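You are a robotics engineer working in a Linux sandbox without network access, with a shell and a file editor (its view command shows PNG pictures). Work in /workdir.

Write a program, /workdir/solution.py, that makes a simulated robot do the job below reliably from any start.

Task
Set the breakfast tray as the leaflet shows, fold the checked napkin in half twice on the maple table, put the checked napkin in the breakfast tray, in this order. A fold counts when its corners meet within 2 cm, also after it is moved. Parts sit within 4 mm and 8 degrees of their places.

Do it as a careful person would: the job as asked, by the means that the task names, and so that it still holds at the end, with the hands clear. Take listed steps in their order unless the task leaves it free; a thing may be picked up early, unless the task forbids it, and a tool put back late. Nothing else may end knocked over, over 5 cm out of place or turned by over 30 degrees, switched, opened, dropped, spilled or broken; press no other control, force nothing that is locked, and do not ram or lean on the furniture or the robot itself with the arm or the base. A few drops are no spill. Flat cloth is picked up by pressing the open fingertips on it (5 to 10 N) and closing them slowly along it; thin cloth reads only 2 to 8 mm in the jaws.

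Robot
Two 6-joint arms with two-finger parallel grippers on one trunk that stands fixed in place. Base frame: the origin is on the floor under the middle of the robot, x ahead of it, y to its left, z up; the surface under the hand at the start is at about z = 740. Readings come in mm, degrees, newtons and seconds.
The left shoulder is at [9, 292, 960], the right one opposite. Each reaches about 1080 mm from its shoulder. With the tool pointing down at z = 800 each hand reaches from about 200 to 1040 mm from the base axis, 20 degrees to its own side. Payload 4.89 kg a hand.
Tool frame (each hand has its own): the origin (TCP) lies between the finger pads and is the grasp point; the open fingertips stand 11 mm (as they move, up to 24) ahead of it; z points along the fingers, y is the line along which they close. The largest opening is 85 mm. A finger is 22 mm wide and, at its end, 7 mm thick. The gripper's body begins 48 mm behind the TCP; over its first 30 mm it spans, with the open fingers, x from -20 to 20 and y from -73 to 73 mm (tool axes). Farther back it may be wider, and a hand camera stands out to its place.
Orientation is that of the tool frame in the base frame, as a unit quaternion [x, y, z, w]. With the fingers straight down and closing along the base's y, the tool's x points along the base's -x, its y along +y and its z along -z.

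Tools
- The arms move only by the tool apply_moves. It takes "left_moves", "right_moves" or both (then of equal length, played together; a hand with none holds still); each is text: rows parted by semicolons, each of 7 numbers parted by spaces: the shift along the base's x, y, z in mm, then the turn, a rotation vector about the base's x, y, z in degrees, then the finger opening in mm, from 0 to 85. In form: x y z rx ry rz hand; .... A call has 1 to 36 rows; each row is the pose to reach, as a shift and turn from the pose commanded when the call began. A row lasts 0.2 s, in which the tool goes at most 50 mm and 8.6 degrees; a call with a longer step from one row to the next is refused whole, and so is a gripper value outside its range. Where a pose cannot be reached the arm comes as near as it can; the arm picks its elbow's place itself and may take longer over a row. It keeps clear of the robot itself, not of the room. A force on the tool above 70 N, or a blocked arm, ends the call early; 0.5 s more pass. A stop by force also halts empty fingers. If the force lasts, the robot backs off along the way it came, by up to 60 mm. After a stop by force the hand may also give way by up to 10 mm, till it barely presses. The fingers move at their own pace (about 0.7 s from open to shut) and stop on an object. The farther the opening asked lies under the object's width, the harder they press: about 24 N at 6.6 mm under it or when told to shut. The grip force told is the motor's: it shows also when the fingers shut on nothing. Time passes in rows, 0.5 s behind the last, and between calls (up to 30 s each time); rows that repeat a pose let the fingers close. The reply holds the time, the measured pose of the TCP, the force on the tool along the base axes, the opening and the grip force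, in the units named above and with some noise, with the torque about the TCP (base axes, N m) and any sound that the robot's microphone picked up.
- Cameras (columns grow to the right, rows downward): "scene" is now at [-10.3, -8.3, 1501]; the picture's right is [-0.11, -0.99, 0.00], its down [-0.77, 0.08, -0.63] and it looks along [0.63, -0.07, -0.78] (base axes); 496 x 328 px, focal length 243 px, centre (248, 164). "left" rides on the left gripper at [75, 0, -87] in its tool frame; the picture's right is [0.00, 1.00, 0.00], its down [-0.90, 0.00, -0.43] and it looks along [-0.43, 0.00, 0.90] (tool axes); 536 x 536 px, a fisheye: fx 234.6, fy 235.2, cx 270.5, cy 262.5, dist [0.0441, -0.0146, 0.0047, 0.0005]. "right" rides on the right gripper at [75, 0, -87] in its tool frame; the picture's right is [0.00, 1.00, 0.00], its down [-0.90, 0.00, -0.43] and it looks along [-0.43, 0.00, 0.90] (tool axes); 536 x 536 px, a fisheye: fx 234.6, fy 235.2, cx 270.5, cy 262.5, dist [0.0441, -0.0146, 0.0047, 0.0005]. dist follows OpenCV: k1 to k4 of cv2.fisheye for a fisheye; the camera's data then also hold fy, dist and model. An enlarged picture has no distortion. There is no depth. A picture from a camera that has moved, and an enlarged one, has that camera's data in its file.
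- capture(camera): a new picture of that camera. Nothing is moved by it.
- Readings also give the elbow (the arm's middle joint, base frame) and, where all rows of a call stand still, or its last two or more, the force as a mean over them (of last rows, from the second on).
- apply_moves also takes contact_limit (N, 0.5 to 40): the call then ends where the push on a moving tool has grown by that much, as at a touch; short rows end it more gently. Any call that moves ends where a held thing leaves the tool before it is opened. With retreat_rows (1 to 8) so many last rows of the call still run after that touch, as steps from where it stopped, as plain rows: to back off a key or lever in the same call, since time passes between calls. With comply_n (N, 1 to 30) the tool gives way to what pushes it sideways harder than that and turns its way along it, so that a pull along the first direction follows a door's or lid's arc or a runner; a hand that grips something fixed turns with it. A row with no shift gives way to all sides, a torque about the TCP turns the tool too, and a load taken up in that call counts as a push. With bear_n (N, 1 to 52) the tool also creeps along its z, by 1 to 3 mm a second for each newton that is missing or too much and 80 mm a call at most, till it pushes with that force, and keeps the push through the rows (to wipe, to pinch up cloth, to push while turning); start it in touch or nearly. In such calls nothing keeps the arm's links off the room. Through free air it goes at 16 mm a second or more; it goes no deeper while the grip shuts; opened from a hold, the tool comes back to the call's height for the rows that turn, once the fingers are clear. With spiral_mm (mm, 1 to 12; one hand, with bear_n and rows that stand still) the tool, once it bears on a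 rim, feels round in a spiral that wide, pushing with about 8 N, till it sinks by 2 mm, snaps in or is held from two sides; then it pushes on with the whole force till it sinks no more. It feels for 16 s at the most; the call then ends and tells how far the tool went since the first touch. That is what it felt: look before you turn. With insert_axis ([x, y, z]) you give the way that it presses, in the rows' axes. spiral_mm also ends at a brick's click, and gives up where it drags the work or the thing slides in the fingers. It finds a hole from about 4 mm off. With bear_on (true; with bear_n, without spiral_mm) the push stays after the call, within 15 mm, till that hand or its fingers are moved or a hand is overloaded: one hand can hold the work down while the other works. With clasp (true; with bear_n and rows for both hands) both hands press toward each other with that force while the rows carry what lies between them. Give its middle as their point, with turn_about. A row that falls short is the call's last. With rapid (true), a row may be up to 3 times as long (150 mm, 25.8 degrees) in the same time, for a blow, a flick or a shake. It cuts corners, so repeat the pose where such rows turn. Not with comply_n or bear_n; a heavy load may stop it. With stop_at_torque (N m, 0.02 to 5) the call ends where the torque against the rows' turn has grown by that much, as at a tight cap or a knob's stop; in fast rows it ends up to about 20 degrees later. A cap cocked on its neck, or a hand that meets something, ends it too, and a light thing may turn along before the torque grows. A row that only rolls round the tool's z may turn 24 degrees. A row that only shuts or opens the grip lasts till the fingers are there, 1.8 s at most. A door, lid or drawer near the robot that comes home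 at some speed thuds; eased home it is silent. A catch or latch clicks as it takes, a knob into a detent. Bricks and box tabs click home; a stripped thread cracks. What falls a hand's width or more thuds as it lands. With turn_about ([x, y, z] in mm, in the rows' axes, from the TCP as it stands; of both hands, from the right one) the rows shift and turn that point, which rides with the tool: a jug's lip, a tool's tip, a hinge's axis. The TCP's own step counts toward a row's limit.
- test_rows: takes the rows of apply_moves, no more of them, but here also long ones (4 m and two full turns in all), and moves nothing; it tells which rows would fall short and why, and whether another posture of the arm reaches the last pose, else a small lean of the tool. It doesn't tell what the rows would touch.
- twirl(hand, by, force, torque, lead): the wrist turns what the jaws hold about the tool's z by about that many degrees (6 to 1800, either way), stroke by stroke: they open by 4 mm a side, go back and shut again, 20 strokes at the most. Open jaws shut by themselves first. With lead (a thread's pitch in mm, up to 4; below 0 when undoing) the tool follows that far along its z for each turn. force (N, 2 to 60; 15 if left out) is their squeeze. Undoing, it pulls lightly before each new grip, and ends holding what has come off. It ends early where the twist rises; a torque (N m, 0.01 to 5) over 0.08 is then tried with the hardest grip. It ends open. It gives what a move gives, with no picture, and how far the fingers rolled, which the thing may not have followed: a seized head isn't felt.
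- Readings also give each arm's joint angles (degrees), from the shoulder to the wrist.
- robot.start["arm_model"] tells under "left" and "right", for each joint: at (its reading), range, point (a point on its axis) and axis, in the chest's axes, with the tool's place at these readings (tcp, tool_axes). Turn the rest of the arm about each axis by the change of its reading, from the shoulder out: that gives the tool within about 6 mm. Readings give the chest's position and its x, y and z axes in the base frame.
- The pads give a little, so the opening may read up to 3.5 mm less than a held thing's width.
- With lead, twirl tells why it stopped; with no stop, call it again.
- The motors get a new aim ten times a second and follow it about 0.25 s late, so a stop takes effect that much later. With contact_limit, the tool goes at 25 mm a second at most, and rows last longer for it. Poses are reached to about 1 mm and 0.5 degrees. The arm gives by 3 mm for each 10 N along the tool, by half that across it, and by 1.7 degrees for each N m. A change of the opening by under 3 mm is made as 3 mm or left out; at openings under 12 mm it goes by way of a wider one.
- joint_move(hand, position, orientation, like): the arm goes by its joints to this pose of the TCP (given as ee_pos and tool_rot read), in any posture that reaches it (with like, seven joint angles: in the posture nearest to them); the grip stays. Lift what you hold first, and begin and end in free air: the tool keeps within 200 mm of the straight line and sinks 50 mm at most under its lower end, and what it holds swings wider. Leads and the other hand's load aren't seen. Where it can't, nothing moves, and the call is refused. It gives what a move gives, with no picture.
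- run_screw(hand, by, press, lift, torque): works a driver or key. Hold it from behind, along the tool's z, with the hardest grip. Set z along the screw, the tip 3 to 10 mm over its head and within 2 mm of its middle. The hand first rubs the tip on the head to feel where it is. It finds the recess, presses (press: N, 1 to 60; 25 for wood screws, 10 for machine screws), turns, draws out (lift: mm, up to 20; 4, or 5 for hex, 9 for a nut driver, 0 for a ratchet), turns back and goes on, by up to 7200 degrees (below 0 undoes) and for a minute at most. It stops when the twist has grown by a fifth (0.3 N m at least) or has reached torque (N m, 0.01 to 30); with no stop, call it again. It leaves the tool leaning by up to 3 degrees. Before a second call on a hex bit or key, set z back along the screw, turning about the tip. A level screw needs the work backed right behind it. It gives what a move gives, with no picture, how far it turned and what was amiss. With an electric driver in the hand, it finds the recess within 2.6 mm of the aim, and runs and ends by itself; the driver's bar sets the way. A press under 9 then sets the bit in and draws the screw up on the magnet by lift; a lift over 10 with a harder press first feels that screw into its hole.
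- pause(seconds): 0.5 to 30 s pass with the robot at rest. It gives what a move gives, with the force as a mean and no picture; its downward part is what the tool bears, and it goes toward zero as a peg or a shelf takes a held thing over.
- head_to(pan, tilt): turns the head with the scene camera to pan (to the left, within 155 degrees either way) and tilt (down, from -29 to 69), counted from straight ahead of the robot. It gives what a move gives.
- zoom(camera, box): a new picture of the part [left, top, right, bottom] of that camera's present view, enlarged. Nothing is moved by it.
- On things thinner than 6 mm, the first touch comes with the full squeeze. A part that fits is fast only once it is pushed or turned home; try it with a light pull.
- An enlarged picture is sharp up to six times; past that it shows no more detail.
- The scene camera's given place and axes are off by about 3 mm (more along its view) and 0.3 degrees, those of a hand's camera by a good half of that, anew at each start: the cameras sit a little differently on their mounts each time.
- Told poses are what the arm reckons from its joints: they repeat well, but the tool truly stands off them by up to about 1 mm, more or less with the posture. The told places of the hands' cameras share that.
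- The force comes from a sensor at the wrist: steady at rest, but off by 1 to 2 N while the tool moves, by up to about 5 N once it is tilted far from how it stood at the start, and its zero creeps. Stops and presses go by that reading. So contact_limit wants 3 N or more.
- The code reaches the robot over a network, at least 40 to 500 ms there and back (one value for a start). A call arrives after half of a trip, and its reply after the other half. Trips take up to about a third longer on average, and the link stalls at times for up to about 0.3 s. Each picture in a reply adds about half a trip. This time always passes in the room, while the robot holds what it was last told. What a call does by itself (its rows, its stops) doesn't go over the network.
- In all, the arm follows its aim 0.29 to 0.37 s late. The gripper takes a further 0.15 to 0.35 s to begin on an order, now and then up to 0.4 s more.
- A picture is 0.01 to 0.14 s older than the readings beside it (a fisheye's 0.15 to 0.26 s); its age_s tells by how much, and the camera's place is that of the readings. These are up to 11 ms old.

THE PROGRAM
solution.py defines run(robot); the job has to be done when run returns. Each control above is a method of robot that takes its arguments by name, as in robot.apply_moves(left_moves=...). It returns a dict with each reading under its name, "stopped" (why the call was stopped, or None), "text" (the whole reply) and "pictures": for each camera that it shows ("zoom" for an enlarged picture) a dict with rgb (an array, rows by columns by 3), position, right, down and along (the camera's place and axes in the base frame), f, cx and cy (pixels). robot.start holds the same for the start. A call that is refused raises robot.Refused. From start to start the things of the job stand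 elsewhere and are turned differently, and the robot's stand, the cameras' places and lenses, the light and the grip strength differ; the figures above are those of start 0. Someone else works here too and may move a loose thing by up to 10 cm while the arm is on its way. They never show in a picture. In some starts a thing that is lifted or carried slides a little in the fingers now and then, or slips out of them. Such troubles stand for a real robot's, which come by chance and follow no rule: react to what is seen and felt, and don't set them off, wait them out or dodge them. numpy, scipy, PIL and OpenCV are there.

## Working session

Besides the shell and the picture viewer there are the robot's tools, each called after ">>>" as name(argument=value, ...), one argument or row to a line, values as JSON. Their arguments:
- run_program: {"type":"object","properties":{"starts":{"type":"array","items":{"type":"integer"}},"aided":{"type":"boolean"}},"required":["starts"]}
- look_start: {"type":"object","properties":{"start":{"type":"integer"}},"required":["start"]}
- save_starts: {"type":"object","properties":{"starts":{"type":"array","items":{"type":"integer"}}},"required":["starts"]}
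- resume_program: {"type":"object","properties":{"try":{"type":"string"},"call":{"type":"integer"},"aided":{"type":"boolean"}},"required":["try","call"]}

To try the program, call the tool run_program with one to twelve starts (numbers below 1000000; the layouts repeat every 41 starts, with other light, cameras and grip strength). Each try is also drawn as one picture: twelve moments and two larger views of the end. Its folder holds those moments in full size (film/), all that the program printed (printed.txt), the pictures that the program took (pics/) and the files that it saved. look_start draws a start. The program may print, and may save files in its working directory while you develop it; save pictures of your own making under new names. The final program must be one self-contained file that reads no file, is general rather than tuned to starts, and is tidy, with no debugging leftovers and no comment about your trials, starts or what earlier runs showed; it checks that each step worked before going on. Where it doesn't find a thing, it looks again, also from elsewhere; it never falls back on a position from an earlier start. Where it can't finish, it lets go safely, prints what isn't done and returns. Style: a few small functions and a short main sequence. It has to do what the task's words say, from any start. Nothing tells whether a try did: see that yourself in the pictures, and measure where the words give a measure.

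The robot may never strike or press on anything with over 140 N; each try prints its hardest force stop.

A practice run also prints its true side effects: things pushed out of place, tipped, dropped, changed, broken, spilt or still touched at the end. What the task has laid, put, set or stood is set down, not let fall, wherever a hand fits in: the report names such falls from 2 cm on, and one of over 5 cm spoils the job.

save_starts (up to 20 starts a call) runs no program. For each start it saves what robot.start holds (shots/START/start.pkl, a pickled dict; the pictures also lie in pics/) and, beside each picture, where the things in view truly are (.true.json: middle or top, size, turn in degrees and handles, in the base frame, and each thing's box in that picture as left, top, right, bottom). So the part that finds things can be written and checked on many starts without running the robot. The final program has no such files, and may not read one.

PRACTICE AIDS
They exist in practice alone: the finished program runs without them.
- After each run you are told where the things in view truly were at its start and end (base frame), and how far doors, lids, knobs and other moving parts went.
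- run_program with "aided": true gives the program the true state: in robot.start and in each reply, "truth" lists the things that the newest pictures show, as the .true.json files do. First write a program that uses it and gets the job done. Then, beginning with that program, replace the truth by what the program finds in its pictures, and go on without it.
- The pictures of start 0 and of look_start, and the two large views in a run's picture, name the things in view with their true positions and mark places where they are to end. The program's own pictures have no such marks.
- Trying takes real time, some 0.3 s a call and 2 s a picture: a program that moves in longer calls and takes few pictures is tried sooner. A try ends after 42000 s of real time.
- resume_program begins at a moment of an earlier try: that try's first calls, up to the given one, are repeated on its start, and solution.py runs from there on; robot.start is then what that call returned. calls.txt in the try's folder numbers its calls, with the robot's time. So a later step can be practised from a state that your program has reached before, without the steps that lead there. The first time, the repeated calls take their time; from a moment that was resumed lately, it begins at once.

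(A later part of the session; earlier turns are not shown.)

>>> run_program(
  starts=[0,1,5,7,10,13,16,20,22,25,29,33],
  aided=true,
)

```text
start 0: the program ran to its end; ended at 679 s after 465 calls; force stops 0; side effects: none; picture: runs/027_start0/film.png
truly, at the start (base frame, mm): breakfast tray middle [704.0, -436.0, 751.0], turned -14.0 degrees; egg cup middle [717.0, 141.0, 766.0], turned -87.0 degrees; boiled egg middle [826.0, 148.0, 772.0], turned -87.0 degrees; egg cup middle [720.0, 61.0, 766.0], turned -87.0 degrees; boiled egg middle [830.0, 68.0, 772.0], turned -87.0 degrees; small salt shaker middle [635.0, 58.0, 772.0], turned -87.0 degrees; small pepper shaker middle [632.0, 137.0, 772.0], turned -87.0 degrees; checked napkin middle [800.0, -199.0, 763.0], its own corners [[850.0, -143.0, 749.0], [838.0, -255.0, 741.0], [856.0, -261.0, 741.0], [728.0, -199.0, 741.0]], 20% lying open; maple table top [722.0, -90.0, 740.0], turned -90.0 degrees; breakfast tray top [694.0, -474.0, 745.0], turned -14.0 degrees; grey side tray middle [737.0, 142.0, 749.0], turned -87.0 degrees
truly, at the end (base frame, mm): breakfast tray middle [703.0, -436.0, 751.0], turned -14.0 degrees; egg cup middle [647.0, -297.0, 767.0], turned -116.0 degrees; boiled egg middle [650.0, -297.0, 797.0], turned 78.0 degrees; egg cup middle [711.0, -312.0, 767.0], turned -122.0 degrees; boiled egg middle [712.0, -311.0, 797.0], turned -109.0 degrees; small salt shaker middle [770.0, -328.0, 773.0], turned -120.0 degrees; small pepper shaker middle [823.0, -342.0, 773.0], turned -125.0 degrees; checked napkin middle [383.0, -171.0, 744.0], its own corners [[297.0, -124.0, 752.0], [306.0, -135.0, 746.0], [303.0, -120.0, 735.0], [298.0, -122.0, 753.0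]], 26% lying open; maple table top [722.0, -90.0, 740.0], turned -90.0 degrees; breakfast tray top [694.0, -474.0, 745.0], turned -14.0 degrees; teal t-shirt middle [705.0, 450.0, 777.0], its own corners (two of the hem, then the upper outer ends) [[623.0, 440.0, 746.0], [693.0, 454.0, 745.0], [752.0, 352.0, 745.0], [647.0, 524.0, 745.0]], the middle of its top edge [794.0, 424.0, 746.0], 20% lying open; small white wash tub middle [707.0, 435.0, 782.0], turned -90.0 degrees

start 1: the program ran to its end; ended at 559 s after 374 calls; force stops 0; side effects: none; picture: runs/027_start1/film.png
truly, at the start (base frame, mm): breakfast tray middle [684.0, -299.0, 751.0], turned -56.0 degrees; egg cup middle [718.0, 228.0, 766.0], turned -88.0 degrees; boiled egg middle [828.0, 234.0, 772.0], turned -88.0 degrees; egg cup middle [722.0, 148.0, 766.0], turned -88.0 degrees; boiled egg middle [832.0, 154.0, 772.0], turned -88.0 degrees; small salt shaker middle [637.0, 144.0, 772.0], turned -88.0 degrees; small pepper shaker middle [633.0, 224.0, 772.0], turned -88.0 degrees; checked napkin middle [735.0, -46.0, 763.0], its own corners [[808.0, 9.0, 760.0], [773.0, -103.0, 742.0], [769.0, -98.0, 754.0], [650.0, 22.0, 741.0]], 22% lying open; maple table top [722.0, 10.0, 740.0], turned -90.0 degrees; breakfast tray top [652.0, -321.0, 745.0], turned -56.0 degrees; grey side tray middle [738.0, 228.0, 749.0], turned -88.0 degrees; teal t-shirt middle [706.0, 549.0, 777.0], its own corners (two of the hem, then the upper outer ends) [[623.0, 540.0, 746.0], [693.0, 554.0, 745.0], [752.0, 452.0, 745.0], [647.0, 624.0, 745.0]], the middle of its top edge [794.0, 524.0, 746.0], 20% lying open; small white wash tub middle [707.0, 535.0, 782.0], turned -90.0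 degrees
truly, at the end (base frame, mm): breakfast tray middle [685.0, -303.0, 751.0], turned -55.0 degrees; egg cup middle [734.0, -161.0, 767.0], turned -143.0 degrees; boiled egg middle [736.0, -160.0, 797.0], turned -144.0 degrees; egg cup middle [772.0, -214.0, 767.0], turned -145.0 degrees; boiled egg middle [771.0, -213.0, 797.0], turned -136.0 degrees; small salt shaker middle [806.0, -265.0, 773.0], turned -142.0 degrees; small pepper shaker middle [838.0, -311.0, 773.0], turned -147.0 degrees; checked napkin middle [653.0, -296.0, 748.0], its own corners [[563.0, -310.0, 747.0], [563.0, -310.0, 746.0], [557.0, -299.0, 758.0], [559.0, -306.0, 746.0]], 27% lying open; maple table top [722.0, 10.0, 740.0], turned -90.0 degrees; breakfast tray top [653.0, -326.0, 745.0], turned -55.0 degrees; teal t-shirt middle [706.0, 549.0, 777.0], its own corners (two of the hem, then the upper outer ends) [[623.0, 540.0, 746.0], [693.0, 554.0, 745.0], [752.0, 452.0, 745.0], [647.0, 624.0, 745.0]], the middle of its top edge [794.0, 524.0, 746.0], 20% lying open; small white wash tub middle [707.0, 535.0, 782.0], turned -90.0 degrees

start 5: the program ran to its end; ended at 710 s after 414 calls; force stops 0; side effects: none; picture: runs/027_start5/film.png
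truly, at the start (base frame, mm): breakfast tray middle [678.0, -298.0, 751.0], turned -112.0 degrees; egg cup middle [714.0, 246.0, 766.0], turned -91.0 degrees; boiled egg middle [824.0, 246.0, 772.0], turned -91.0 degrees; egg cup middle [713.0, 166.0, 766.0], turned -91.0 degrees; boiled egg middle [823.0, 166.0, 772.0], turned -91.0 degrees; small salt shaker middle [628.0, 167.0, 772.0], turned -91.0 degrees; small pepper shaker middle [629.0, 247.0, 772.0], turned -91.0 degrees; checked napkin middle [736.0, -84.0, 762.0], its own corners [[789.0, -28.0, 741.0], [764.0, -142.0, 741.0], [766.0, -150.0, 748.0], [664.0, -22.0, 742.0]], 22% lying open; maple table top [722.0, 10.0, 740.0], turned -90.0 degrees; breakfast tray top [642.0, -283.0, 745.0], turned -112.0 degrees; grey side tray middle [734.0, 246.0, 749.0], turned -91.0 degrees
truly, at the end (base frame, mm): breakfast tray middle [678.0, -298.0, 751.0], turned -112.0 degrees; egg cup middle [799.0, -320.0, 767.0], turned -115.0 degrees; boiled egg middle [800.0, -318.0, 797.0], turned -116.0 degrees; egg cup middle [824.0, -259.0, 767.0], turned -111.0 degrees; boiled egg middle [823.0, -261.0, 797.0], turned -108.0 degrees; small salt shaker middle [776.0, -378.0, 773.0], turned -114.0 degrees; small pepper shaker middle [755.0, -430.0, 773.0], turned -118.0 degrees; checked napkin middle [621.0, -256.0, 750.0], its own corners [[550.0, -322.0, 749.0], [556.0, -317.0, 748.0], [543.0, -306.0, 750.0], [542.0, -315.0, 755.0]], 25% lying open; maple table top [722.0, 10.0, 740.0], turned -90.0 degrees; breakfast tray top [642.0, -283.0, 745.0], turned -112.0 degrees; teal t-shirt middle [705.0, 550.0, 777.0], its own corners (two of the hem, then the upper outer ends) [[623.0, 540.0, 746.0], [693.0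, 554.0, 745.0], [752.0, 452.0, 745.0], [647.0, 624.0, 745.0]], the middle of its top edge [794.0, 524.0, 746.0], 20% lying open; small white wash tub middle [707.0, 535.0, 782.0], turned -90.0 degrees

start 7: the program ran to its end; ended at 567 s after 420 calls; force stops 0; side effects: none; picture: runs/027_start7/film.png
truly, at the start (base frame, mm): breakfast tray middle [754.0, -591.0, 751.0], turned 154.0 degrees; egg cup middle [776.0, 46.0, 766.0], turned -89.0 degrees; boiled egg middle [886.0, 49.0, 772.0], turned -89.0 degrees; egg cup middle [777.0, -34.0, 766.0], turned -89.0 degrees; boiled egg middle [887.0, -31.0, 772.0], turned -89.0 degrees; small salt shaker middle [692.0, -36.0, 772.0], turned -89.0 degrees; small pepper shaker middle [691.0, 44.0, 772.0], turned -89.0 degrees; checked napkin middle [824.0, -295.0, 760.0], its own corners [[894.0, -246.0, 743.0], [868.0, -348.0, 741.0], [878.0, -366.0, 741.0], [705.0, -284.0, 741.0]], 25% lying open; maple table top [772.0, -190.0, 740.0], turned -90.0 degrees; breakfast tray top [771.0, -555.0, 745.0], turned 154.0 degrees; grey side tray middle [796.0, 46.0, 749.0], turned -89.0 degrees; teal t-shirt middle [755.0, 350.0, 777.0], its own corners (two of the hem, then the upper outer ends) [[673.0, 340.0, 746.0], [743.0, 354.0, 745.0], [802.0, 252.0, 745.0], [697.0, 424.0, 745.0]], the middle of its top edge [844.0, 324.0, 746.0], 20% lying open; small white wash tub middle [757.0, 335.0, 782.0], turned -90.0 degrees
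truly, at the end (base frame, mm): breakfast tray middle [754.0, -591.0, 751.0], turned 154.0 degrees; egg cup middle [722.0, -710.0, 767.0], turned -146.0 degrees; boiled egg middle [720.0, -711.0, 797.0], turned -139.0 degrees; egg cup middle [782.0, -738.0, 767.0], turned -141.0 degrees; boiled egg middle [782.0, -736.0, 797.0], turned -135.0 degrees; small salt shaker middle [666.0, -683.0, 773.0], turned -145.0 degrees; small pepper shaker middle [617.0, -658.0, 773.0], turned -149.0 degrees; checked napkin middle [781.0, -540.0, 748.0], its own corners [[729.0, -451.0, 746.0], [735.0, -448.0, 748.0], [729.0, -472.0, 746.0], [731.0, -471.0, 747.0]], 28% lying open; maple table top [772.0, -190.0, 740.0], turned -90.0 degrees; breakfast tray top [771.0, -556.0, 745.0], turned 154.0 degrees
truly, parts that move: trash can lid turns from 0 (shut) to 94 (open) degrees: -0 at the start, -0 to -0 on the way, -0 at the end

start 10: the program ran to its end; ended at 769 s after 490 calls; force stops 0; side effects: none; picture: runs/027_start10/film.png
truly, at the start (base frame, mm): breakfast tray middle [690.0, -314.0, 751.0], turned -119.0 degrees; egg cup middle [721.0, 237.0, 766.0], turned -93.0 degrees; boiled egg middle [831.0, 234.0, 772.0], turned -93.0 degrees; egg cup middle [717.0, 157.0, 766.0], turned -93.0 degrees; boiled egg middle [827.0, 154.0, 772.0], turned -93.0 degrees; small salt shaker middle [632.0, 161.0, 772.0], turned -93.0 degrees; small pepper shaker middle [636.0, 241.0, 772.0], turned -93.0 degrees; checked napkin middle [711.0, -99.0, 760.0], its own corners [[782.0, -77.0, 741.0], [754.0, -175.0, 741.0], [758.0, -191.0, 741.0], [709.0, -16.0, 741.0]], 21% lying open; maple table top [722.0, 10.0, 740.0], turned -90.0 degrees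; breakfast tray top [656.0, -295.0, 745.0], turned -119.0 degrees; grey side tray middle [741.0, 236.0, 749.0], turned -93.0 degrees; teal t-shirt middle [706.0, 549.0, 777.0], its own corners (two of the hem, then the upper outer ends) [[623.0, 540.0, 746.0], [693.0, 554.0, 745.0], [752.0, 452.0, 745.0], [647.0, 624.0, 745.0]], the middle of its top edge [794.0, 524.0, 746.0], 20% lying open; small white wash tub middle [707.0, 535.0, 782.0], turned -90.0 degrees
truly, at the end (base frame, mm): breakfast tray middle [690.0, -316.0, 751.0], turned -118.0 degrees; egg cup middle [808.0, -354.0, 767.0], turned -130.0 degrees; boiled egg middle [809.0, -352.0, 797.0], turned 144.0 degrees; egg cup middle [839.0, -295.0, 767.0], turned -116.0 degrees; boiled egg middle [838.0, -296.0, 797.0], turned -121.0 degrees; small salt shaker middle [778.0, -407.0, 773.0], turned -122.0 degrees; small pepper shaker middle [751.0, -457.0, 773.0], turned -126.0 degrees; checked napkin middle [383.0, -168.0, 744.0], its own corners [[306.0, -115.0, 733.0], [303.0, -116.0, 744.0], [297.0, -119.0, 741.0], [303.0, -122.0, 733.0]], 26% lying open; maple table top [722.0, 10.0, 740.0], turned -90.0 degrees; breakfast tray top [655.0, -298.0, 745.0], turned -118.0 degrees; teal t-shirt middle [706.0, 549.0, 777.0], its own corners (two of the hem, then the upper outer ends) [[623.0, 540.0, 746.0], [693.0, 554.0, 745.0], [752.0, 452.0, 745.0], [647.0, 624.0, 745.0]], the middle of its top edge [794.0, 524.0, 746.0], 20% lying open; small white wash tub middle [707.0, 535.0, 782.0], turned -90.0 degrees

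start 13: the program ran to its end; ended at 715 s after 409 calls; force stops 0; side effects: none; picture: runs/027_start13/film.png
truly, at the start (base frame, mm): breakfast tray middle [687.0, -573.0, 751.0], turned -94.0 degrees; egg cup middle [769.0, 100.0, 766.0], turned -92.0 degrees; boiled egg middle [879.0, 97.0, 772.0], turned -92.0 degrees; egg cup middle [766.0, 20.0, 766.0], turned -92.0 degrees; boiled egg middle [876.0, 17.0, 772.0], turned -92.0 degrees; small salt shaker middle [681.0, 23.0, 772.0], turned -92.0 degrees; small pepper shaker middle [684.0, 103.0, 772.0], turned -92.0 degrees; checked napkin middle [835.0, -255.0, 762.0], its own corners [[903.0, -227.0, 754.0], [853.0, -318.0, 741.0], [863.0, -338.0, 741.0], [762.0, -228.0, 741.0]], 21% lying open; maple table top [772.0, -140.0, 740.0], turned -90.0 degrees; breakfast tray top [648.0, -570.0, 745.0], turned -94.0 degrees; grey side tray middle [789.0, 99.0, 749.0], turned -92.0 degrees
truly, at the end (base frame, mm): breakfast tray middle [687.0, -573.0, 751.0], turned -94.0 degrees; egg cup middle [814.0, -494.0, 767.0], turned -177.0 degrees; boiled egg middle [815.0, -496.0, 797.0], turned -164.0 degrees; egg cup middle [809.0, -559.0, 767.0], turned -176.0 degrees; boiled egg middle [808.0, -558.0, 797.0], turned -155.0 degrees; small salt shaker middle [805.0, -619.0, 773.0], turned -175.0 degrees; small pepper shaker middle [801.0, -675.0, 773.0], turned 179.0 degrees; checked napkin middle [654.0, -542.0, 748.0], its own corners [[572.0, -488.0, 747.0], [575.0, -487.0, 750.0], [576.0, -487.0, 746.0], [571.0, -498.0, 746.0]], 26% lying open; maple table top [772.0, -140.0, 740.0], turned -90.0 degrees; breakfast tray top [648.0, -570.0, 745.0], turned -94.0 degrees
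truly, parts that move: trash can lid turns from 0 (shut) to 94 (open) degrees: -0 at the start, -0 to -0 on the way, -0 at the end

start 16: the program ran to its end; ended at 632 s after 359 calls; force stops 0; side effects: none; picture: runs/027_start16/film.png
truly, at the start (base frame, mm): breakfast tray middle [717.0, -450.0, 751.0], turned -6.0 degrees; egg cup middle [723.0, 139.0, 766.0], turned -95.0 degrees; boiled egg middle [833.0, 131.0, 772.0], turned -95.0 degrees; egg cup middle [716.0, 60.0, 766.0], turned -95.0 degrees; boiled egg middle [826.0, 51.0, 772.0], turned -95.0 degrees; small salt shaker middle [631.0, 67.0, 772.0], turned -95.0 degrees; small pepper shaker middle [638.0, 147.0, 772.0], turned -95.0 degrees; checked napkin middle [698.0, -156.0, 759.0], its own corners [[765.0, -105.0, 742.0], [721.0, -214.0, 741.0], [735.0, -211.0, 745.0], [596.0, -68.0, 741.0]], 24% lying open; maple table top [722.0, -90.0, 740.0], turned -90.0 degrees; breakfast tray top [712.0, -489.0, 745.0], turned -6.0 degrees; grey side tray middle [743.0, 138.0, 749.0], turned -95.0 degrees
truly, at the end (base frame, mm): breakfast tray middle [716.0, -450.0, 751.0], turned -6.0 degrees; egg cup middle [641.0, -320.0, 767.0], turned -125.0 degrees; boiled egg middle [640.0, -318.0, 797.0], turned -122.0 degrees; egg cup middle [707.0, -327.0, 767.0], turned -124.0 degrees; boiled egg middle [709.0, -327.0, 797.0], turned -117.0 degrees; small salt shaker middle [767.0, -334.0, 773.0], turned -138.0 degrees; small pepper shaker middle [823.0, -341.0, 773.0], turned -134.0 degrees; checked napkin middle [689.0, -469.0, 749.0], its own corners [[630.0, -547.0, 748.0], [627.0, -537.0, 748.0], [625.0, -538.0, 749.0], [630.0, -548.0, 746.0]], 26% lying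 open; maple table top [722.0, -90.0, 740.0], turned -90.0 degrees; breakfast tray top [712.0, -489.0, 745.0], turned -6.0 degrees; teal t-shirt middle [705.0, 450.0, 777.0], its own corners (two of the hem, then the upper outer ends) [[623.0, 440.0, 746.0], [693.0, 454.0, 745.0], [752.0, 352.0, 745.0], [647.0, 524.0, 745.0]], the middle of its top edge [794.0, 424.0, 746.0], 20% lying open; small white wash tub middle [707.0, 435.0, 782.0], turned -90.0 degrees

start 20: the program ran to its end; ended at 693 s after 427 calls; force stops 0; side effects: none; picture: runs/027_start20/film.png
truly, at the start (base frame, mm): breakfast tray middle [710.0, -597.0, 751.0], turned -74.0 degrees; egg cup middle [787.0, 80.0, 766.0], turned -90.0 degrees; boiled egg middle [897.0, 81.0, 772.0], turned -90.0 degrees; egg cup middle [787.0, 0.0, 766.0], turned -90.0 degrees; boiled egg middle [897.0, 1.0, 772.0], turned -90.0 degrees; small salt shaker middle [702.0, 0.0, 772.0], turned -90.0 degrees; small pepper shaker middle [702.0, 80.0, 772.0], turned -90.0 degrees; checked napkin middle [789.0, -221.0, 759.0], its own corners [[846.0, -169.0, 769.0], [819.0, -269.0, 741.0], [825.0, -319.0, 741.0], [702.0, -149.0, 741.0]], 26% lying open; maple table top [772.0, -140.0, 740.0], turned -90.0 degrees; breakfast tray top [673.0, -608.0, 745.0], turned -74.0 degrees; grey side tray middle [807.0, 80.0, 749.0], turned -90.0 degrees
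truly, at the end (base frame, mm): breakfast tray middle [710.0, -597.0, 751.0], turned -74.0 degrees; egg cup middle [802.0, -477.0, 767.0], turned -154.0 degrees; boiled egg middle [804.0, -477.0, 797.0], turned -149.0 degrees; egg cup middle [819.0, -541.0, 767.0], turned -149.0 degrees; boiled egg middle [822.0, -540.0, 797.0], turned -144.0 degrees; small salt shaker middle [836.0, -599.0, 773.0], turned -151.0 degrees; small pepper shaker middle [852.0, -652.0, 773.0], turned -157.0 degrees; checked napkin middle [533.0, -124.0, 747.0], its own corners [[626.0, 14.0, 741.0], [596.0, -239.0, 749.0], [402.0, -240.0, 741.0], [417.0, 18.0, 745.0]], 72% lying open; maple table top [772.0, -140.0, 740.0], turned -90.0 degrees; breakfast tray top [673.0, -608.0, 745.0], turned -74.0 degrees
truly, parts that move: trash can lid turns from 0 (shut) to 94 (open) degrees: -0 at the start, -0 to -0 on the way, -0 at the end

start 22: the program ran to its end; ended at 662 s after 437 calls; force stops 0; side effects: none; picture: runs/027_start22/film.png
truly, at the start (base frame, mm): breakfast tray middle [704.0, -456.0, 751.0], turned -29.0 degrees; egg cup middle [737.0, 130.0, 766.0], turned -90.0 degrees; boiled egg middle [847.0, 131.0, 772.0], turned -90.0 degrees; egg cup middle [737.0, 50.0, 766.0], turned -90.0 degrees; boiled egg middle [847.0, 51.0, 772.0], turned -90.0 degrees; small salt shaker middle [652.0, 50.0, 772.0], turned -90.0 degrees; small pepper shaker middle [652.0, 130.0, 772.0], turned -90.0 degrees; checked napkin middle [770.0, -217.0, 763.0], its own corners [[836.0, -177.0, 754.0], [796.0, -285.0, 741.0], [816.0, -281.0, 743.0], [683.0, -202.0, 741.0]], 20% lying open; maple table top [722.0, -90.0, 740.0], turned -90.0 degrees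; breakfast tray top [685.0, -490.0, 745.0], turned -29.0 degrees; grey side tray middle [757.0, 130.0, 749.0], turned -90.0 degrees; small white wash tub middle [707.0, 435.0, 782.0], turned -90.0 degrees; teal t-shirt middle [705.0, 450.0, 777.0], its own corners (two of the hem, then the upper outer ends) [[623.0, 440.0, 746.0], [693.0, 454.0, 745.0], [752.0, 352.0, 745.0], [647.0, 524.0, 745.0]], the middle of its top edge [794.0, 424.0, 746.0], 20% lying open
truly, at the end (base frame, mm): breakfast tray middle [703.0, -456.0, 751.0], turned -29.0 degrees; egg cup middle [684.0, -306.0, 767.0], turned -117.0 degrees; boiled egg middle [684.0, -309.0, 797.0], turned -115.0 degrees; egg cup middle [743.0, -339.0, 767.0], turned -120.0 degrees; boiled egg middle [745.0, -338.0, 797.0], turned -114.0 degrees; small salt shaker middle [795.0, -369.0, 773.0], turned -124.0 degrees; small pepper shaker middle [844.0, -395.0, 773.0], turned -131.0 degrees; checked napkin middle [666.0, -458.0, 751.0], its own corners [[586.0, -506.0, 746.0], [587.0, -508.0, 747.0], [586.0, -513.0, 746.0], [603.0, -499.0, 754.0]], 25% lying open; maple table top [722.0, -90.0, 740.0], turned -90.0 degrees; breakfast tray top [685.0, -490.0, 745.0], turned -29.0 degrees; teal t-shirt middle [705.0, 450.0, 777.0], its own corners (two of the hem, then the upper outer ends) [[623.0, 440.0, 746.0], [693.0, 454.0, 745.0], [752.0, 352.0, 745.0], [647.0, 524.0, 745.0]], the middle of its top edge [794.0, 424.0, 746.0], 20% lying open; small white wash tub middle [707.0, 435.0, 782.0], turned -90.0 degrees

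start 25: the program ran to its end; ended at 489 s after 405 calls; force stops 0; side effects: none; picture: runs/027_start25/film.png
truly, at the start (base frame, mm): breakfast tray middle [569.0, -589.0, 751.0], turned -107.0 degrees; egg cup middle [728.0, 84.0, 766.0], turned -90.0 degrees; boiled egg middle [838.0, 84.0, 772.0], turned -90.0 degrees; egg cup middle [727.0, 4.0, 766.0], turned -90.0 degrees; boiled egg middle [837.0, 4.0, 772.0], turned -90.0 degrees; small salt shaker middle [642.0, 4.0, 772.0], turned -90.0 degrees; small pepper shaker middle [643.0, 84.0, 772.0], turned -90.0 degrees; checked napkin middle [733.0, -218.0, 760.0], its own corners [[800.0, -180.0, 741.0], [757.0, -273.0, 741.0], [783.0, -277.0, 742.0], [636.0, -211.0, 741.0]], 21% lying open; maple table top [722.0, -140.0, 740.0], turned -90.0 degrees; breakfast tray top [532.0, -578.0, 745.0], turned -107.0 degrees; teal t-shirt middle [705.0, 400.0, 777.0], its own corners (two of the hem, then the upper outer ends) [[623.0, 390.0, 746.0], [693.0, 404.0, 745.0], [752.0, 302.0, 745.0], [647.0, 474.0, 745.0]], the middle of its top edge [794.0, 374.0, 746.0], 20% lying open; small white wash tub middle [707.0, 385.0, 782.0], turned -90.0 degrees
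truly, at the end (base frame, mm): breakfast tray middle [569.0, -589.0, 751.0], turned -107.0 degrees; egg cup middle [692.0, -603.0, 767.0], turned -101.0 degrees; boiled egg middle [693.0, -604.0, 797.0], turned -91.0 degrees; egg cup middle [711.0, -539.0, 767.0], turned -99.0 degrees; boiled egg middle [709.0, -541.0, 797.0], turned -94.0 degrees; small salt shaker middle [650.0, -324.0, 755.0], turned 144.0 degrees; small pepper shaker middle [643.0, 84.0, 772.0], turned -90.0 degrees; checked napkin middle [548.0, -557.0, 749.0], its own corners [[479.0, -489.0, 754.0], [484.0, -488.0, 746.0], [479.0, -497.0, 746.0], [475.0, -492.0, 750.0]], 26% lying open; maple table top [722.0, -140.0, 740.0], turned -90.0 degrees; breakfast tray top [532.0, -578.0, 745.0], turned -107.0 degrees; teal t-shirt middle [705.0, 400.0, 777.0], its own corners (two of the hem, then the upper outer ends) [[623.0, 390.0, 746.0], [693.0, 404.0, 745.0], [752.0, 302.0, 745.0], [647.0, 474.0, 745.0]], the middle of its top edge [794.0, 374.0, 746.0], 20% lying open; small white wash tub middle [707.0, 385.0, 782.0], turned -90.0 degrees

start 29: the program ran to its end; ended at 689 s after 455 calls; force stops 0; side effects: none; picture: runs/027_start29/film.png
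truly, at the start (base frame, mm): breakfast tray middle [868.0, -621.0, 751.0], turned 74.0 degrees; egg cup middle [719.0, 91.0, 766.0], turned -91.0 degrees; boiled egg middle [829.0, 91.0, 772.0], turned -91.0 degrees; egg cup middle [718.0, 11.0, 766.0], turned -91.0 degrees; boiled egg middle [828.0, 11.0, 772.0], turned -91.0 degrees; small salt shaker middle [633.0, 11.0, 772.0], turned -91.0 degrees; small pepper shaker middle [634.0, 91.0, 772.0], turned -91.0 degrees; checked napkin middle [693.0, -296.0, 762.0], its own corners [[765.0, -246.0, 755.0], [718.0, -354.0, 741.0], [667.0, -410.0, 745.0], [631.0, -209.0, 741.0]], 26% lying open; maple table top [722.0, -140.0, 740.0], turned -90.0 degrees; breakfast tray top [905.0, -632.0, 745.0], turned 74.0 degrees; grey side tray middle [739.0, 90.0, 749.0], turned -91.0 degrees; small white wash tub middle [707.0, 385.0, 782.0], turned -90.0 degrees; teal t-shirt middle [705.0, 400.0, 777.0], its own corners (two of the hem, then the upper outer ends) [[623.0, 390.0, 746.0], [693.0, 404.0, 745.0], [752.0, 302.0, 745.0], [647.0, 474.0, 745.0]], the middle of its top edge [794.0, 374.0, 746.0], 20% lying open
truly, at the end (base frame, mm): breakfast tray middle [868.0, -621.0, 751.0], turned 74.0 degrees; egg cup middle [745.0, -610.0, 767.0], turned -100.0 degrees; boiled egg middle [747.0, -609.0, 797.0], turned -85.0 degrees; egg cup middle [728.0, -672.0, 767.0], turned 170.0 degrees; boiled egg middle [727.0, -670.0, 797.0], turned -169.0 degrees; small salt shaker middle [762.0, -551.0, 773.0], turned -99.0 degrees; small pepper shaker middle [778.0, -497.0, 773.0], turned -104.0 degrees; checked napkin middle [891.0, -650.0, 750.0], its own corners [[957.0, -716.0, 761.0], [952.0, -711.0, 754.0],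 [948.0, -722.0, 759.0], [949.0, -715.0, 759.0]], 25% lying open; maple table top [722.0, -140.0, 740.0], turned -90.0 degrees; breakfast tray top [905.0, -632.0, 745.0], turned 74.0 degrees; trash can lid middle [925.0, -970.0, 573.0], turned to -0.0 degrees (shut 0.0, open 94.0); teal t-shirt middle [705.0, 400.0, 777.0], its own corners (two of the hem, then the upper outer ends) [[623.0, 390.0, 746.0], [693.0, 404.0, 745.0], [752.0, 302.0, 745.0], [647.0, 474.0, 745.0]], the middle of its top edge [794.0, 374.0, 746.0], 20% lying open; small white wash tub middle [707.0, 385.0, 782.0], turned -90.0 degrees
truly, parts that move: trash can lid turns from 0 (shut) to 94 (open) degrees: -0 at the start, -0 to -0 on the way, -0 at the end

start 33: the program ran to its end; ended at 693 s after 411 calls; force stops 0; side effects: none; picture: runs/027_start33/film.png
truly, at the start (base frame, mm): breakfast tray middle [713.0, -462.0, 751.0], turned -97.0 degrees; egg cup middle [731.0, 90.0, 766.0], turned -90.0 degrees; boiled egg middle [841.0, 92.0, 772.0], turned -90.0 degrees; egg cup middle [731.0, 10.0, 766.0], turned -90.0 degrees; boiled egg middle [841.0, 12.0, 772.0], turned -90.0 degrees; small salt shaker middle [646.0, 10.0, 772.0], turned -90.0 degrees; small pepper shaker middle [646.0, 90.0, 772.0], turned -90.0 degrees; checked napkin middle [715.0, -218.0, 761.0], its own corners [[786.0, -160.0, 742.0], [749.0, -286.0, 741.0], [763.0, -274.0, 741.0], [600.0, -178.0, 741.0]], 24% lying open; maple table top [722.0, -140.0, 740.0], turned -90.0 degrees; breakfast tray top [674.0, -457.0, 745.0], turned -97.0 degrees; grey side tray middle [751.0, 90.0, 749.0], turned -90.0 degrees
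truly, at the end (base frame, mm): breakfast tray middle [713.0, -462.0, 751.0], turned -97.0 degrees; egg cup middle [835.0, -453.0, 767.0], turned -90.0 degrees; boiled egg middle [834.0, -453.0, 797.0], turned -84.0 degrees; egg cup middle [843.0, -389.0, 767.0], turned -85.0 degrees; boiled egg middle [842.0, -391.0, 797.0], turned -80.0 degrees; small salt shaker middle [829.0, -515.0, 773.0], turned -87.0 degrees; small pepper shaker middle [822.0, -570.0, 773.0], turned 178.0 degrees; checked napkin middle [415.0, -62.0, 744.0], its own corners [[335.0, 78.0, 741.0], [383.0, -192.0, 753.0], [362.0, -211.0, 743.0], [343.0, 82.0, 741.0]], 46% lying open; maple table top [722.0, -140.0, 740.0], turned -90.0 degrees; breakfast tray top [674.0, -457.0, 745.0], turned -97.0 degrees; teal t-shirt middle [705.0, 400.0, 777.0], its own corners (two of the hem, then the upper outer ends) [[623.0, 390.0, 746.0], [693.0, 404.0, 745.0], [752.0, 302.0, 745.0], [647.0, 474.0, 745.0]], the middle of its top edge [794.0, 374.0, 746.0], 20% lying open; small white wash tub middle [707.0, 385.0, 782.0], turned -90.0 degrees
```

```bash
cd /workdir; cp -r src old/src_027; cat dev/brief.py; python dev/brief.py 27 0 1 5
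```

```text
import sys,re; sys.path.insert(0,'dev'); from util import *
# usage: brief.py RUN [starts] : the logs, shortened
for d in runs(sys.argv[1]):
    s=d.split('start')[1]
    if sys.argv[2:] and s not in sys.argv[2:]: continue
    t=open(d+'/log.txt').read(); t=re.sub(r' call \d+| real \d+| open [\d.]+ top \d+| box \[.*?\] stray \d+| at \[.*?\]| from \[.*?\]','',t); t=t.replace(', ',',').replace('None','-').replace('.0,',',').replace('.0]',']')
    t=re.sub(r'(look v\d+ t \d+) \[[\d,]+\]( a [\d.]+ (pinch|\[short))',r'\1\2',t); t=re.sub(r' \[short:.*?\]',' SHORT',t)
    print('=====',s,t)
```

```bash
cd /workdir; python dev/brief.py 027 0 10 | cut -c1-420
```

```text
===== 0 
check v1 t 8 [113,19,142,134,118,123] a 0.20 [[32,72,9],[20,-40,1],[38,-46,1],[-90,16,1]] pinch [3.2] un [3.2] trail right
look v2 t 32 [149,65,196,157,92,259] a 0.38
calib [0.6,-1.2] [-5.2,-5.7] [-0.2,0.3]
egg cu t39 c35 found [-4.5,5] tilt 0 see [1.3,0.2] w 48.4  w 47.6 seat [0.2,-0.2] False high [0,0.1,0.9]  sits [1.7,-0.3]
egg cu t65 c53 found [-4.7,4.1] tilt 0 see [0.6,0.3] w 48.0  w 48.0 seat [-0.2,-0.2] False high [0.1,-1,-0.1]  sits [1.9,0.4]
egg    t89 c70 found [-8.8,3.3] tilt 7 see [1.9,0.1] w 41.6  w 41.6 seat [0.1,0.8] [1.7,-0.3] high [0.2,-0.3,4.5]  rel [-1,0,5]
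    egg [0.1,1.1,1.7] [7.7,5.6] 9.5 true 10 turn w 40.0
    egg [0,1.2,1.8] [2.2,1.3] 2.6 true 3 sits [-0.1,-1.6]
egg    t142 c108 found [-2.4,5.1] tilt 17 see [1.9,0.3] w 41.6  [STOP: stopped in row 6 (right hand): the held thing left the tool; the comma] w 34.4 seat [-0,-0.7] [1.9,0.4] rel -
egg    t163 c123 found [-13.8,2.7] tilt 14 see [-7,-3.3] w 42.4  w 41.6 seat [-0,-0.7] [1.9,0.4] high [0.8,-0,15.2]  rel [8,1,6]
    egg [-2.5,-0.3,0.4] [33.7,-7] 34.4 true 35 turn w 42.0
    egg [-0.1,-0.3,1.8] [6.9,-1.8] 7.2 true 7 turn w 41.6
    egg [1,0.5,1.7] [6.5,0.9] 6.6 true 6 sits [-1.3,-0.6]
salt s t238 c176 found [-4.8,2.8] tilt 0 see [1,0.4] w 29.6  w 29.6 seat [-0.3,-0.1] False high [-0.2,-0.3,0.7]  sits [0.9,0.4]
pepper t261 c193 found [-5,2.9] tilt 0 see [1.3,0.4] w 30.0  w 30.0 seat [-0.2,-0.6] False high [-0,-0.4,1.9]  sits [1.9,0.4]
TRAY t 285.1
look v3 t 287 a 0.39 pinch [4.8] pinch [2] un [2] trail right
look v4 t 324 a 0.61 pinch [2,4.4] un [2,2] hold 108 p154 flaws [4,-] turn -46/-46 LAY
look v5 t 355 [181,110,187,277,197,292] a 0.67 [[-81,114,1],[96,76,1],[57,-26,1],[-71,-164,1]] pinch [2,2.4] hold 244 p379 flaws [1,7] turn 1/1 >262 w [2,2]
half v6 t 376 [148,274,166,275,351,275] w [2,2] seen - true [[160,143,96],[32,106,31],[22,-166,1],[154,-132,94]]
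half v8 t 385 [150,279,166,274,351,281] w [2,2] seen - true [[158,142,96],[28,111,30],[20,-166,1],[154,-132,93]] un [2,2]
look v9 t 395 [79,282,90,267,317,252] a 0.61 [[28,152,2],[-38,121,30],[-34,-159,1],[44,-115,2]] pinch [5.2,2] hold 255 p262 flaws [25,2] turn 5/5 >249 w [2,2] un [2,2]
look v10 t 423 [123,265,111,285,312,284] a 0.66 [[-59,150,1],[59,124,25],[56,-140,2],[-55,-135,2]] pinch [2,2] hold 263 p386 flaws [1,4] turn 0/0 >263 w [2,2]
half v11 t 442 [177,280,193,291,355,324] w [2,2] seen - true [[160,145,94],[2,125,19],[-8,-154,1],[162,-146,92]]
half v12 t 450 [177,279,192,291,356,322] w [2,2] seen - true [[162,146,94],[2,124,19],[-6,-154,1],[164,-145,91]] un [2,2]
look v13 t 459 [99,281,103,283,314,283] a 0.67 [[50,149,2],[-46,133,19],[-54,-147,1],[48,-134,4]] pinch [3.6,2] hold 258 p382 flaws [14,2] turn 0/0 >257 w [2,2] un [2,2]
look v14 t 488 [122,270,102,290,310,292] a 0.67 [[-56,151,1],[62,128,19],[48,-141,2],[-54,-139,1]] pinch [4.4,2] un [2,2] hold 142 p195 flaws [2,-] turn 1/1 LAY
look v15 t 518 a 0.76 pinch [4.8,2] hold 245 p264 flaws [25,8] turn -3/-3 >247 w [4.4,2] un [4.4,2]
look v16 t 546 [266,138,290,110,315,293] a 0.68 [[48,-142,5],[74,123,1],[-60,154,1],[-62,-136,3]] pinch [2,2] hold 260 p390 flaws [2,3] turn -1/-1 >263 w [2,2]
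half v17 t 565 [289,187,291,192,354,339] w [2,2] seen - true [[-8,-151,1],[0,138,1],[164,145,91],[162,-146,92]]
half v19 t 572 [289,187,291,192,353,340] w [2,2] seen [[-15,141],[-11,-149]] true [[-8,-151,1],[0,138,1],[164,144,91],[162,-147,93]]
 held t 576 w [2,2] [291,2,289,13,290,290] [[-21,-279,1],[-9,12,5],[-11,11,5],[-8,-278,2]] tip z 11 lean [ 0. -0.] un [2,2]
check v20 t 584 [292,17,291,4,292,291] a 0.49 [[-1,-146,1],[10,146,1],[-7,146,1],[-3,-145,4]]
check v21 t 599 [292,17,292,4,293,292] a 0.51 [[-2,-146,1],[12,146,1],[-5,146,1],[-5,-146,4]]
check v22 t 609 [291,16,289,8,290,291] a 0.50 [[-34,-141,-11],[44,139,1],[28,142,1],[-38,-140,-4]] tip [299. 118.] edge -0 [[5,0,-11],[82,280,1],[66,283,1],[1,1,-4]] SHORT
 scooped t 620 w [2,84.4] [283,17,285,6,283,285] [[-2,-15,13],[73,258,1],[56,262,1],[-7,-15,17]] tip z 2 lean [ 0. 50.] pinch [5.6]
half v24 t 641 [232,21,239,4,237,233] w [2,2.4] seen [[-9,64],[-5,-83]] true [[180,69,147],[-6,43,11],[-7,61,1],[180,72,149]]
 held t 645 w [2,2.4] [22,17,25,5,25,26] [[-14,0,24],[-16,-9,4],[-17,8,1],[-16,4,26]] tip z 11 lean [25. 45.] un [2.4]
 slip t 650 w [2,42.4] [22,17,26,5,25,25] [[-13,0,24],[-15,-8,4],[-16,9,1],[-15,4,26]] tip z 11 lean [25. 45.]
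 slipped [16,18,16,4,16,18] [[-22,7,15],[-17,-7,8],[-15,10,1],[-19,9,16]] out [-1.   -0.02]
check v25 t 658 [16,18,16,4,16,18] a 0.26 [[-4,2,15],[1,-12,8],[3,5,1],[-1,4,16]] TRAY AGAIN
check v26 t 676 [15,19,19,2,18,17] a 0.26 [[-4,1,12],[5,-10,6],[2,5,-5],[-3,3,13]]
END Enough()
 t 678.8

===== 10 
check v1 t 10 [102,16,182,95,116,165] a 0.21 [[31,38,1],[3,-60,1],[7,-76,1],[-42,99,1]] pinch [5.3] pinch [5.3] un [2] trail right
look v2 t 48 [104,217,123,166,119,267] a 0.46
look v3 t 50 [104,217,123,166,119,267] a 0.46
calib [0.8,-0.9] [-2.6,-3.1] [1.4,0.9]
egg cu t59 c46 found [-2.7,4.3] tilt 0 see [-0,1.2] w 72.4 MISS
egg cu t74 c55 found [-3.9,5.3] tilt 5 see [-0.6,1.2] w 47.6  w 47.6 seat [-1.4,1.8] False high [0.8,0.3,0.5]  sits [1.4,0.6]
egg cu t100 c72 found [-2.7,3.5] tilt 13 see [-0.5,1.2] w 47.3  [STOP: stopped in row 5 (right hand): the held thing left the tool; the comma] w 44.0 seat [-0.9,0] False
egg cu t122 c86 found [-2.4,3.4] tilt 12 see [-0.5,0.6] w 46.8  w 46.8 seat [-1,0.2] False high [0.6,0.3,-1.4]  sits [1.3,0.9]
egg    t149 c103 found [-7.1,1.4] tilt 17 see [0.1,0.7] w 41.7  w 41.1 seat [0.4,0.8] [2.4,0.6] high [0.1,0.1,5.1]  rel [1,0,5]
    egg [0.1,2.2,-0.6] [2,9.1] 9.3 true 9 turn w 42.0
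    egg [-2.3,-0.7,-0.7] [-4.8,-3.5] 6.0 true 6 sits [3.5,2.7]
egg    t203 c141 found [-7.3,1.7] tilt 29 see [0.4,1.4] w 41.1  [STOP: stopped in row 5 (right hand): the held thing left the tool; the comma] w 34.3 seat [-0.6,-0.1] [1.3,0.9] rel -
egg    t226 c156 found [-13.3,0.3] tilt 0 see [2.9,-2.4] w 52.0  w 52.0 seat [-0.6,-0.1] [1.3,0.9] high [0,-0,13.7]  rel [1,2,5]
    egg [3,-0.7,6.9] [-59.7,62.1] 86.2 true 87 turn w 41.7
    egg [-0.4,-0.5,-1.6] [-21,26.9] 34.1 true 34 turn w 41.7
    egg [1.3,0.5,-0.2] [2.5,5] 5.6 true 5 sits [-0.7,-0.1]
salt s t314 c209 found [-2.8,2.6] tilt 0 see [0.5,1.3] w 29.9  w 29.9 seat [-1,-1.4] False high [0.2,0.3,0.5]  sits [0.7,1.7]
pepper t342 c226 found [-3.2,3.2] tilt 0 see [-0.4,0.9] w 29.6  w 29.6 seat [-0.2,-1.4] False high [0.3,-0.4,0.9]  sits [1.1,1.3]
TRAY t 369.5
look v4 t 372 [104,217,123,166,119,267] a 0.46
look v5 t 374 a 0.46 pinch [4.1,3.6] un [3.6,2] hold 135 p183 flaws [4,-] turn 16/16 LAY
look v6 t 405 [227,146,266,194,309,285] a 0.68 [[92,124,1],[76,-102,1],[-64,-143,1],[-102,120,1]] pinch [2,2] hold 236 p388 flaws [3,2] turn 4/4 >263 w [2,2]
half v8 t 428 [274,142,294,185,312,342] w [2,2] seen - true [[9,117,1],[42,-155,1],[168,-143,66],[167,150,91]]
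half v10 t 436 [276,141,292,184,311,342] w [2,2] seen [[7,118],[38,-161]] true [[9,117,1],[43,-157,1],[168,-142,65],[166,149,91]]
 held t 439 w [2,2] [277,46,291,16,283,287] [[-24,5,1],[0,-271,1],[46,-269,2],[-12,16,1]] tip z 10 lean [-0.  0.] un [2,2]
check v11 t 448 [282,44,292,8,285,289] a 0.45 [[-27,137,1],[8,-143,1],[52,-137,2],[-32,143,2]] pinch [2,2.7] un [2,2.7] hold 126 p185 flaws [4,-] turn 9/9 LAY
look v12 t 479 [57,31,214,135,80,191] a 0.31 [[2,-4,1],[46,32,1],[72,32,17],[-121,-60,1]] SHORT pinch [2.4,2] un [2.4,2] hold 123 p115 flaws [8,-] turn 76/-104 LAY
look v13 t 508 a 0.24 pinch [2.4] un [2.4] trail right
look v14 t 533 a 0.35 pinch [5.6] pinch [2] un [2] trail right
look v15 t 571 a 0.49 pinch [2,1.5] un [2,1.5] hold 134 p150 flaws [-,6] turn 167/-13 LAY
look v16 t 603 [170,110,244,131,263,200] a 0.64 [[-86,85,1],[73,26,1],[127,-70,1],[-115,-42,11]] pinch [7.1,3.2] hold 225 p206 flaws [20,20] turn 78/78 >242 w [2,2.7] un [2,2.7]
look v17 t 636 [281,96,266,62,295,273] a 0.49 [[-39,144,1],[-39,-137,1],[57,-135,6],[21,129,8]] pinch [2,2.4] hold 255 p388 flaws [7,3] turn 1/1 >261 w [2,2.4]
half v19 t 656 [291,186,277,174,347,325] w [2,2.4] seen [[-4,141],[1,-147]] true [[163,146,97],[166,-145,90],[3,-146,1],[14,131,9]]
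 held t 660 w [2,2] [291,18,277,16,292,277] [[-9,16,3],[-9,-275,3],[-27,-275,1],[-15,2,9]] tip z 11 lean [-0. -0.] un [2,2]
check v20 t 668 [292,4,285,13,292,285] a 0.50 [[3,148,3],[3,-144,2],[-1,-144,1],[-4,141,11]]
check v21 t 682 [293,4,287,13,294,286] a 0.50 [[6,148,3],[0,-144,2],[-4,-146,1],[-1,142,11]]
check v22 t 693 [289,5,282,13,290,282] a 0.50 [[38,142,3],[-32,-138,-7],[-35,-138,-11],[30,136,11]] tip [301. 118.] edge -0 [[77,285,3],[7,5,-7],[4,5,-11],[69,279,11]] SHORT
 scooped t 706 w [1.5,85.2] [287,4,276,13,283,279] [[71,265,3],[-2,-12,11],[-1,-9,8],[62,260,11]] tip z 2 lean [-0. 50.] pinch [1.5]
half v24 t 726 [243,3,238,8,241,241] w [1.5,1.5] seen [[-26,40],[-14,-87]] true [[-17,55,1],[180,71,143],[179,71,140],[-14,48,2]]
 held t 731 w [1.5,1.5] [28,4,26,8,25,29] [[-12,1,1],[-11,-1,29],[-9,-1,26],[-13,-7,1]] tip z 18 lean [25. 45.] un [1.5]
 slip t 737 w [1.5,42] [29,4,25,7,26,28] [[-10,5,1],[-11,-1,29],[-8,-1,26],[-12,-2,1]] tip z 18 lean [25. 45.]
 slipped [8,5,8,8,10,8] [[-10,5,1],[-13,3,8],[-18,3,7],[-15,-1,1]] out [-1.   -0.09]
check v25 t 745 [8,5,8,8,10,8] a 0.26 [[4,2,1],[1,0,8],[-4,0,7],[-1,-4,1]] TRAY AGAIN
check v26 t 765 [11,7,10,8,13,13] a 0.26 [[4,3,-7],[1,2,4],[-5,-1,1],[1,-4,-7]]
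END Enough()
 t 768.9
```

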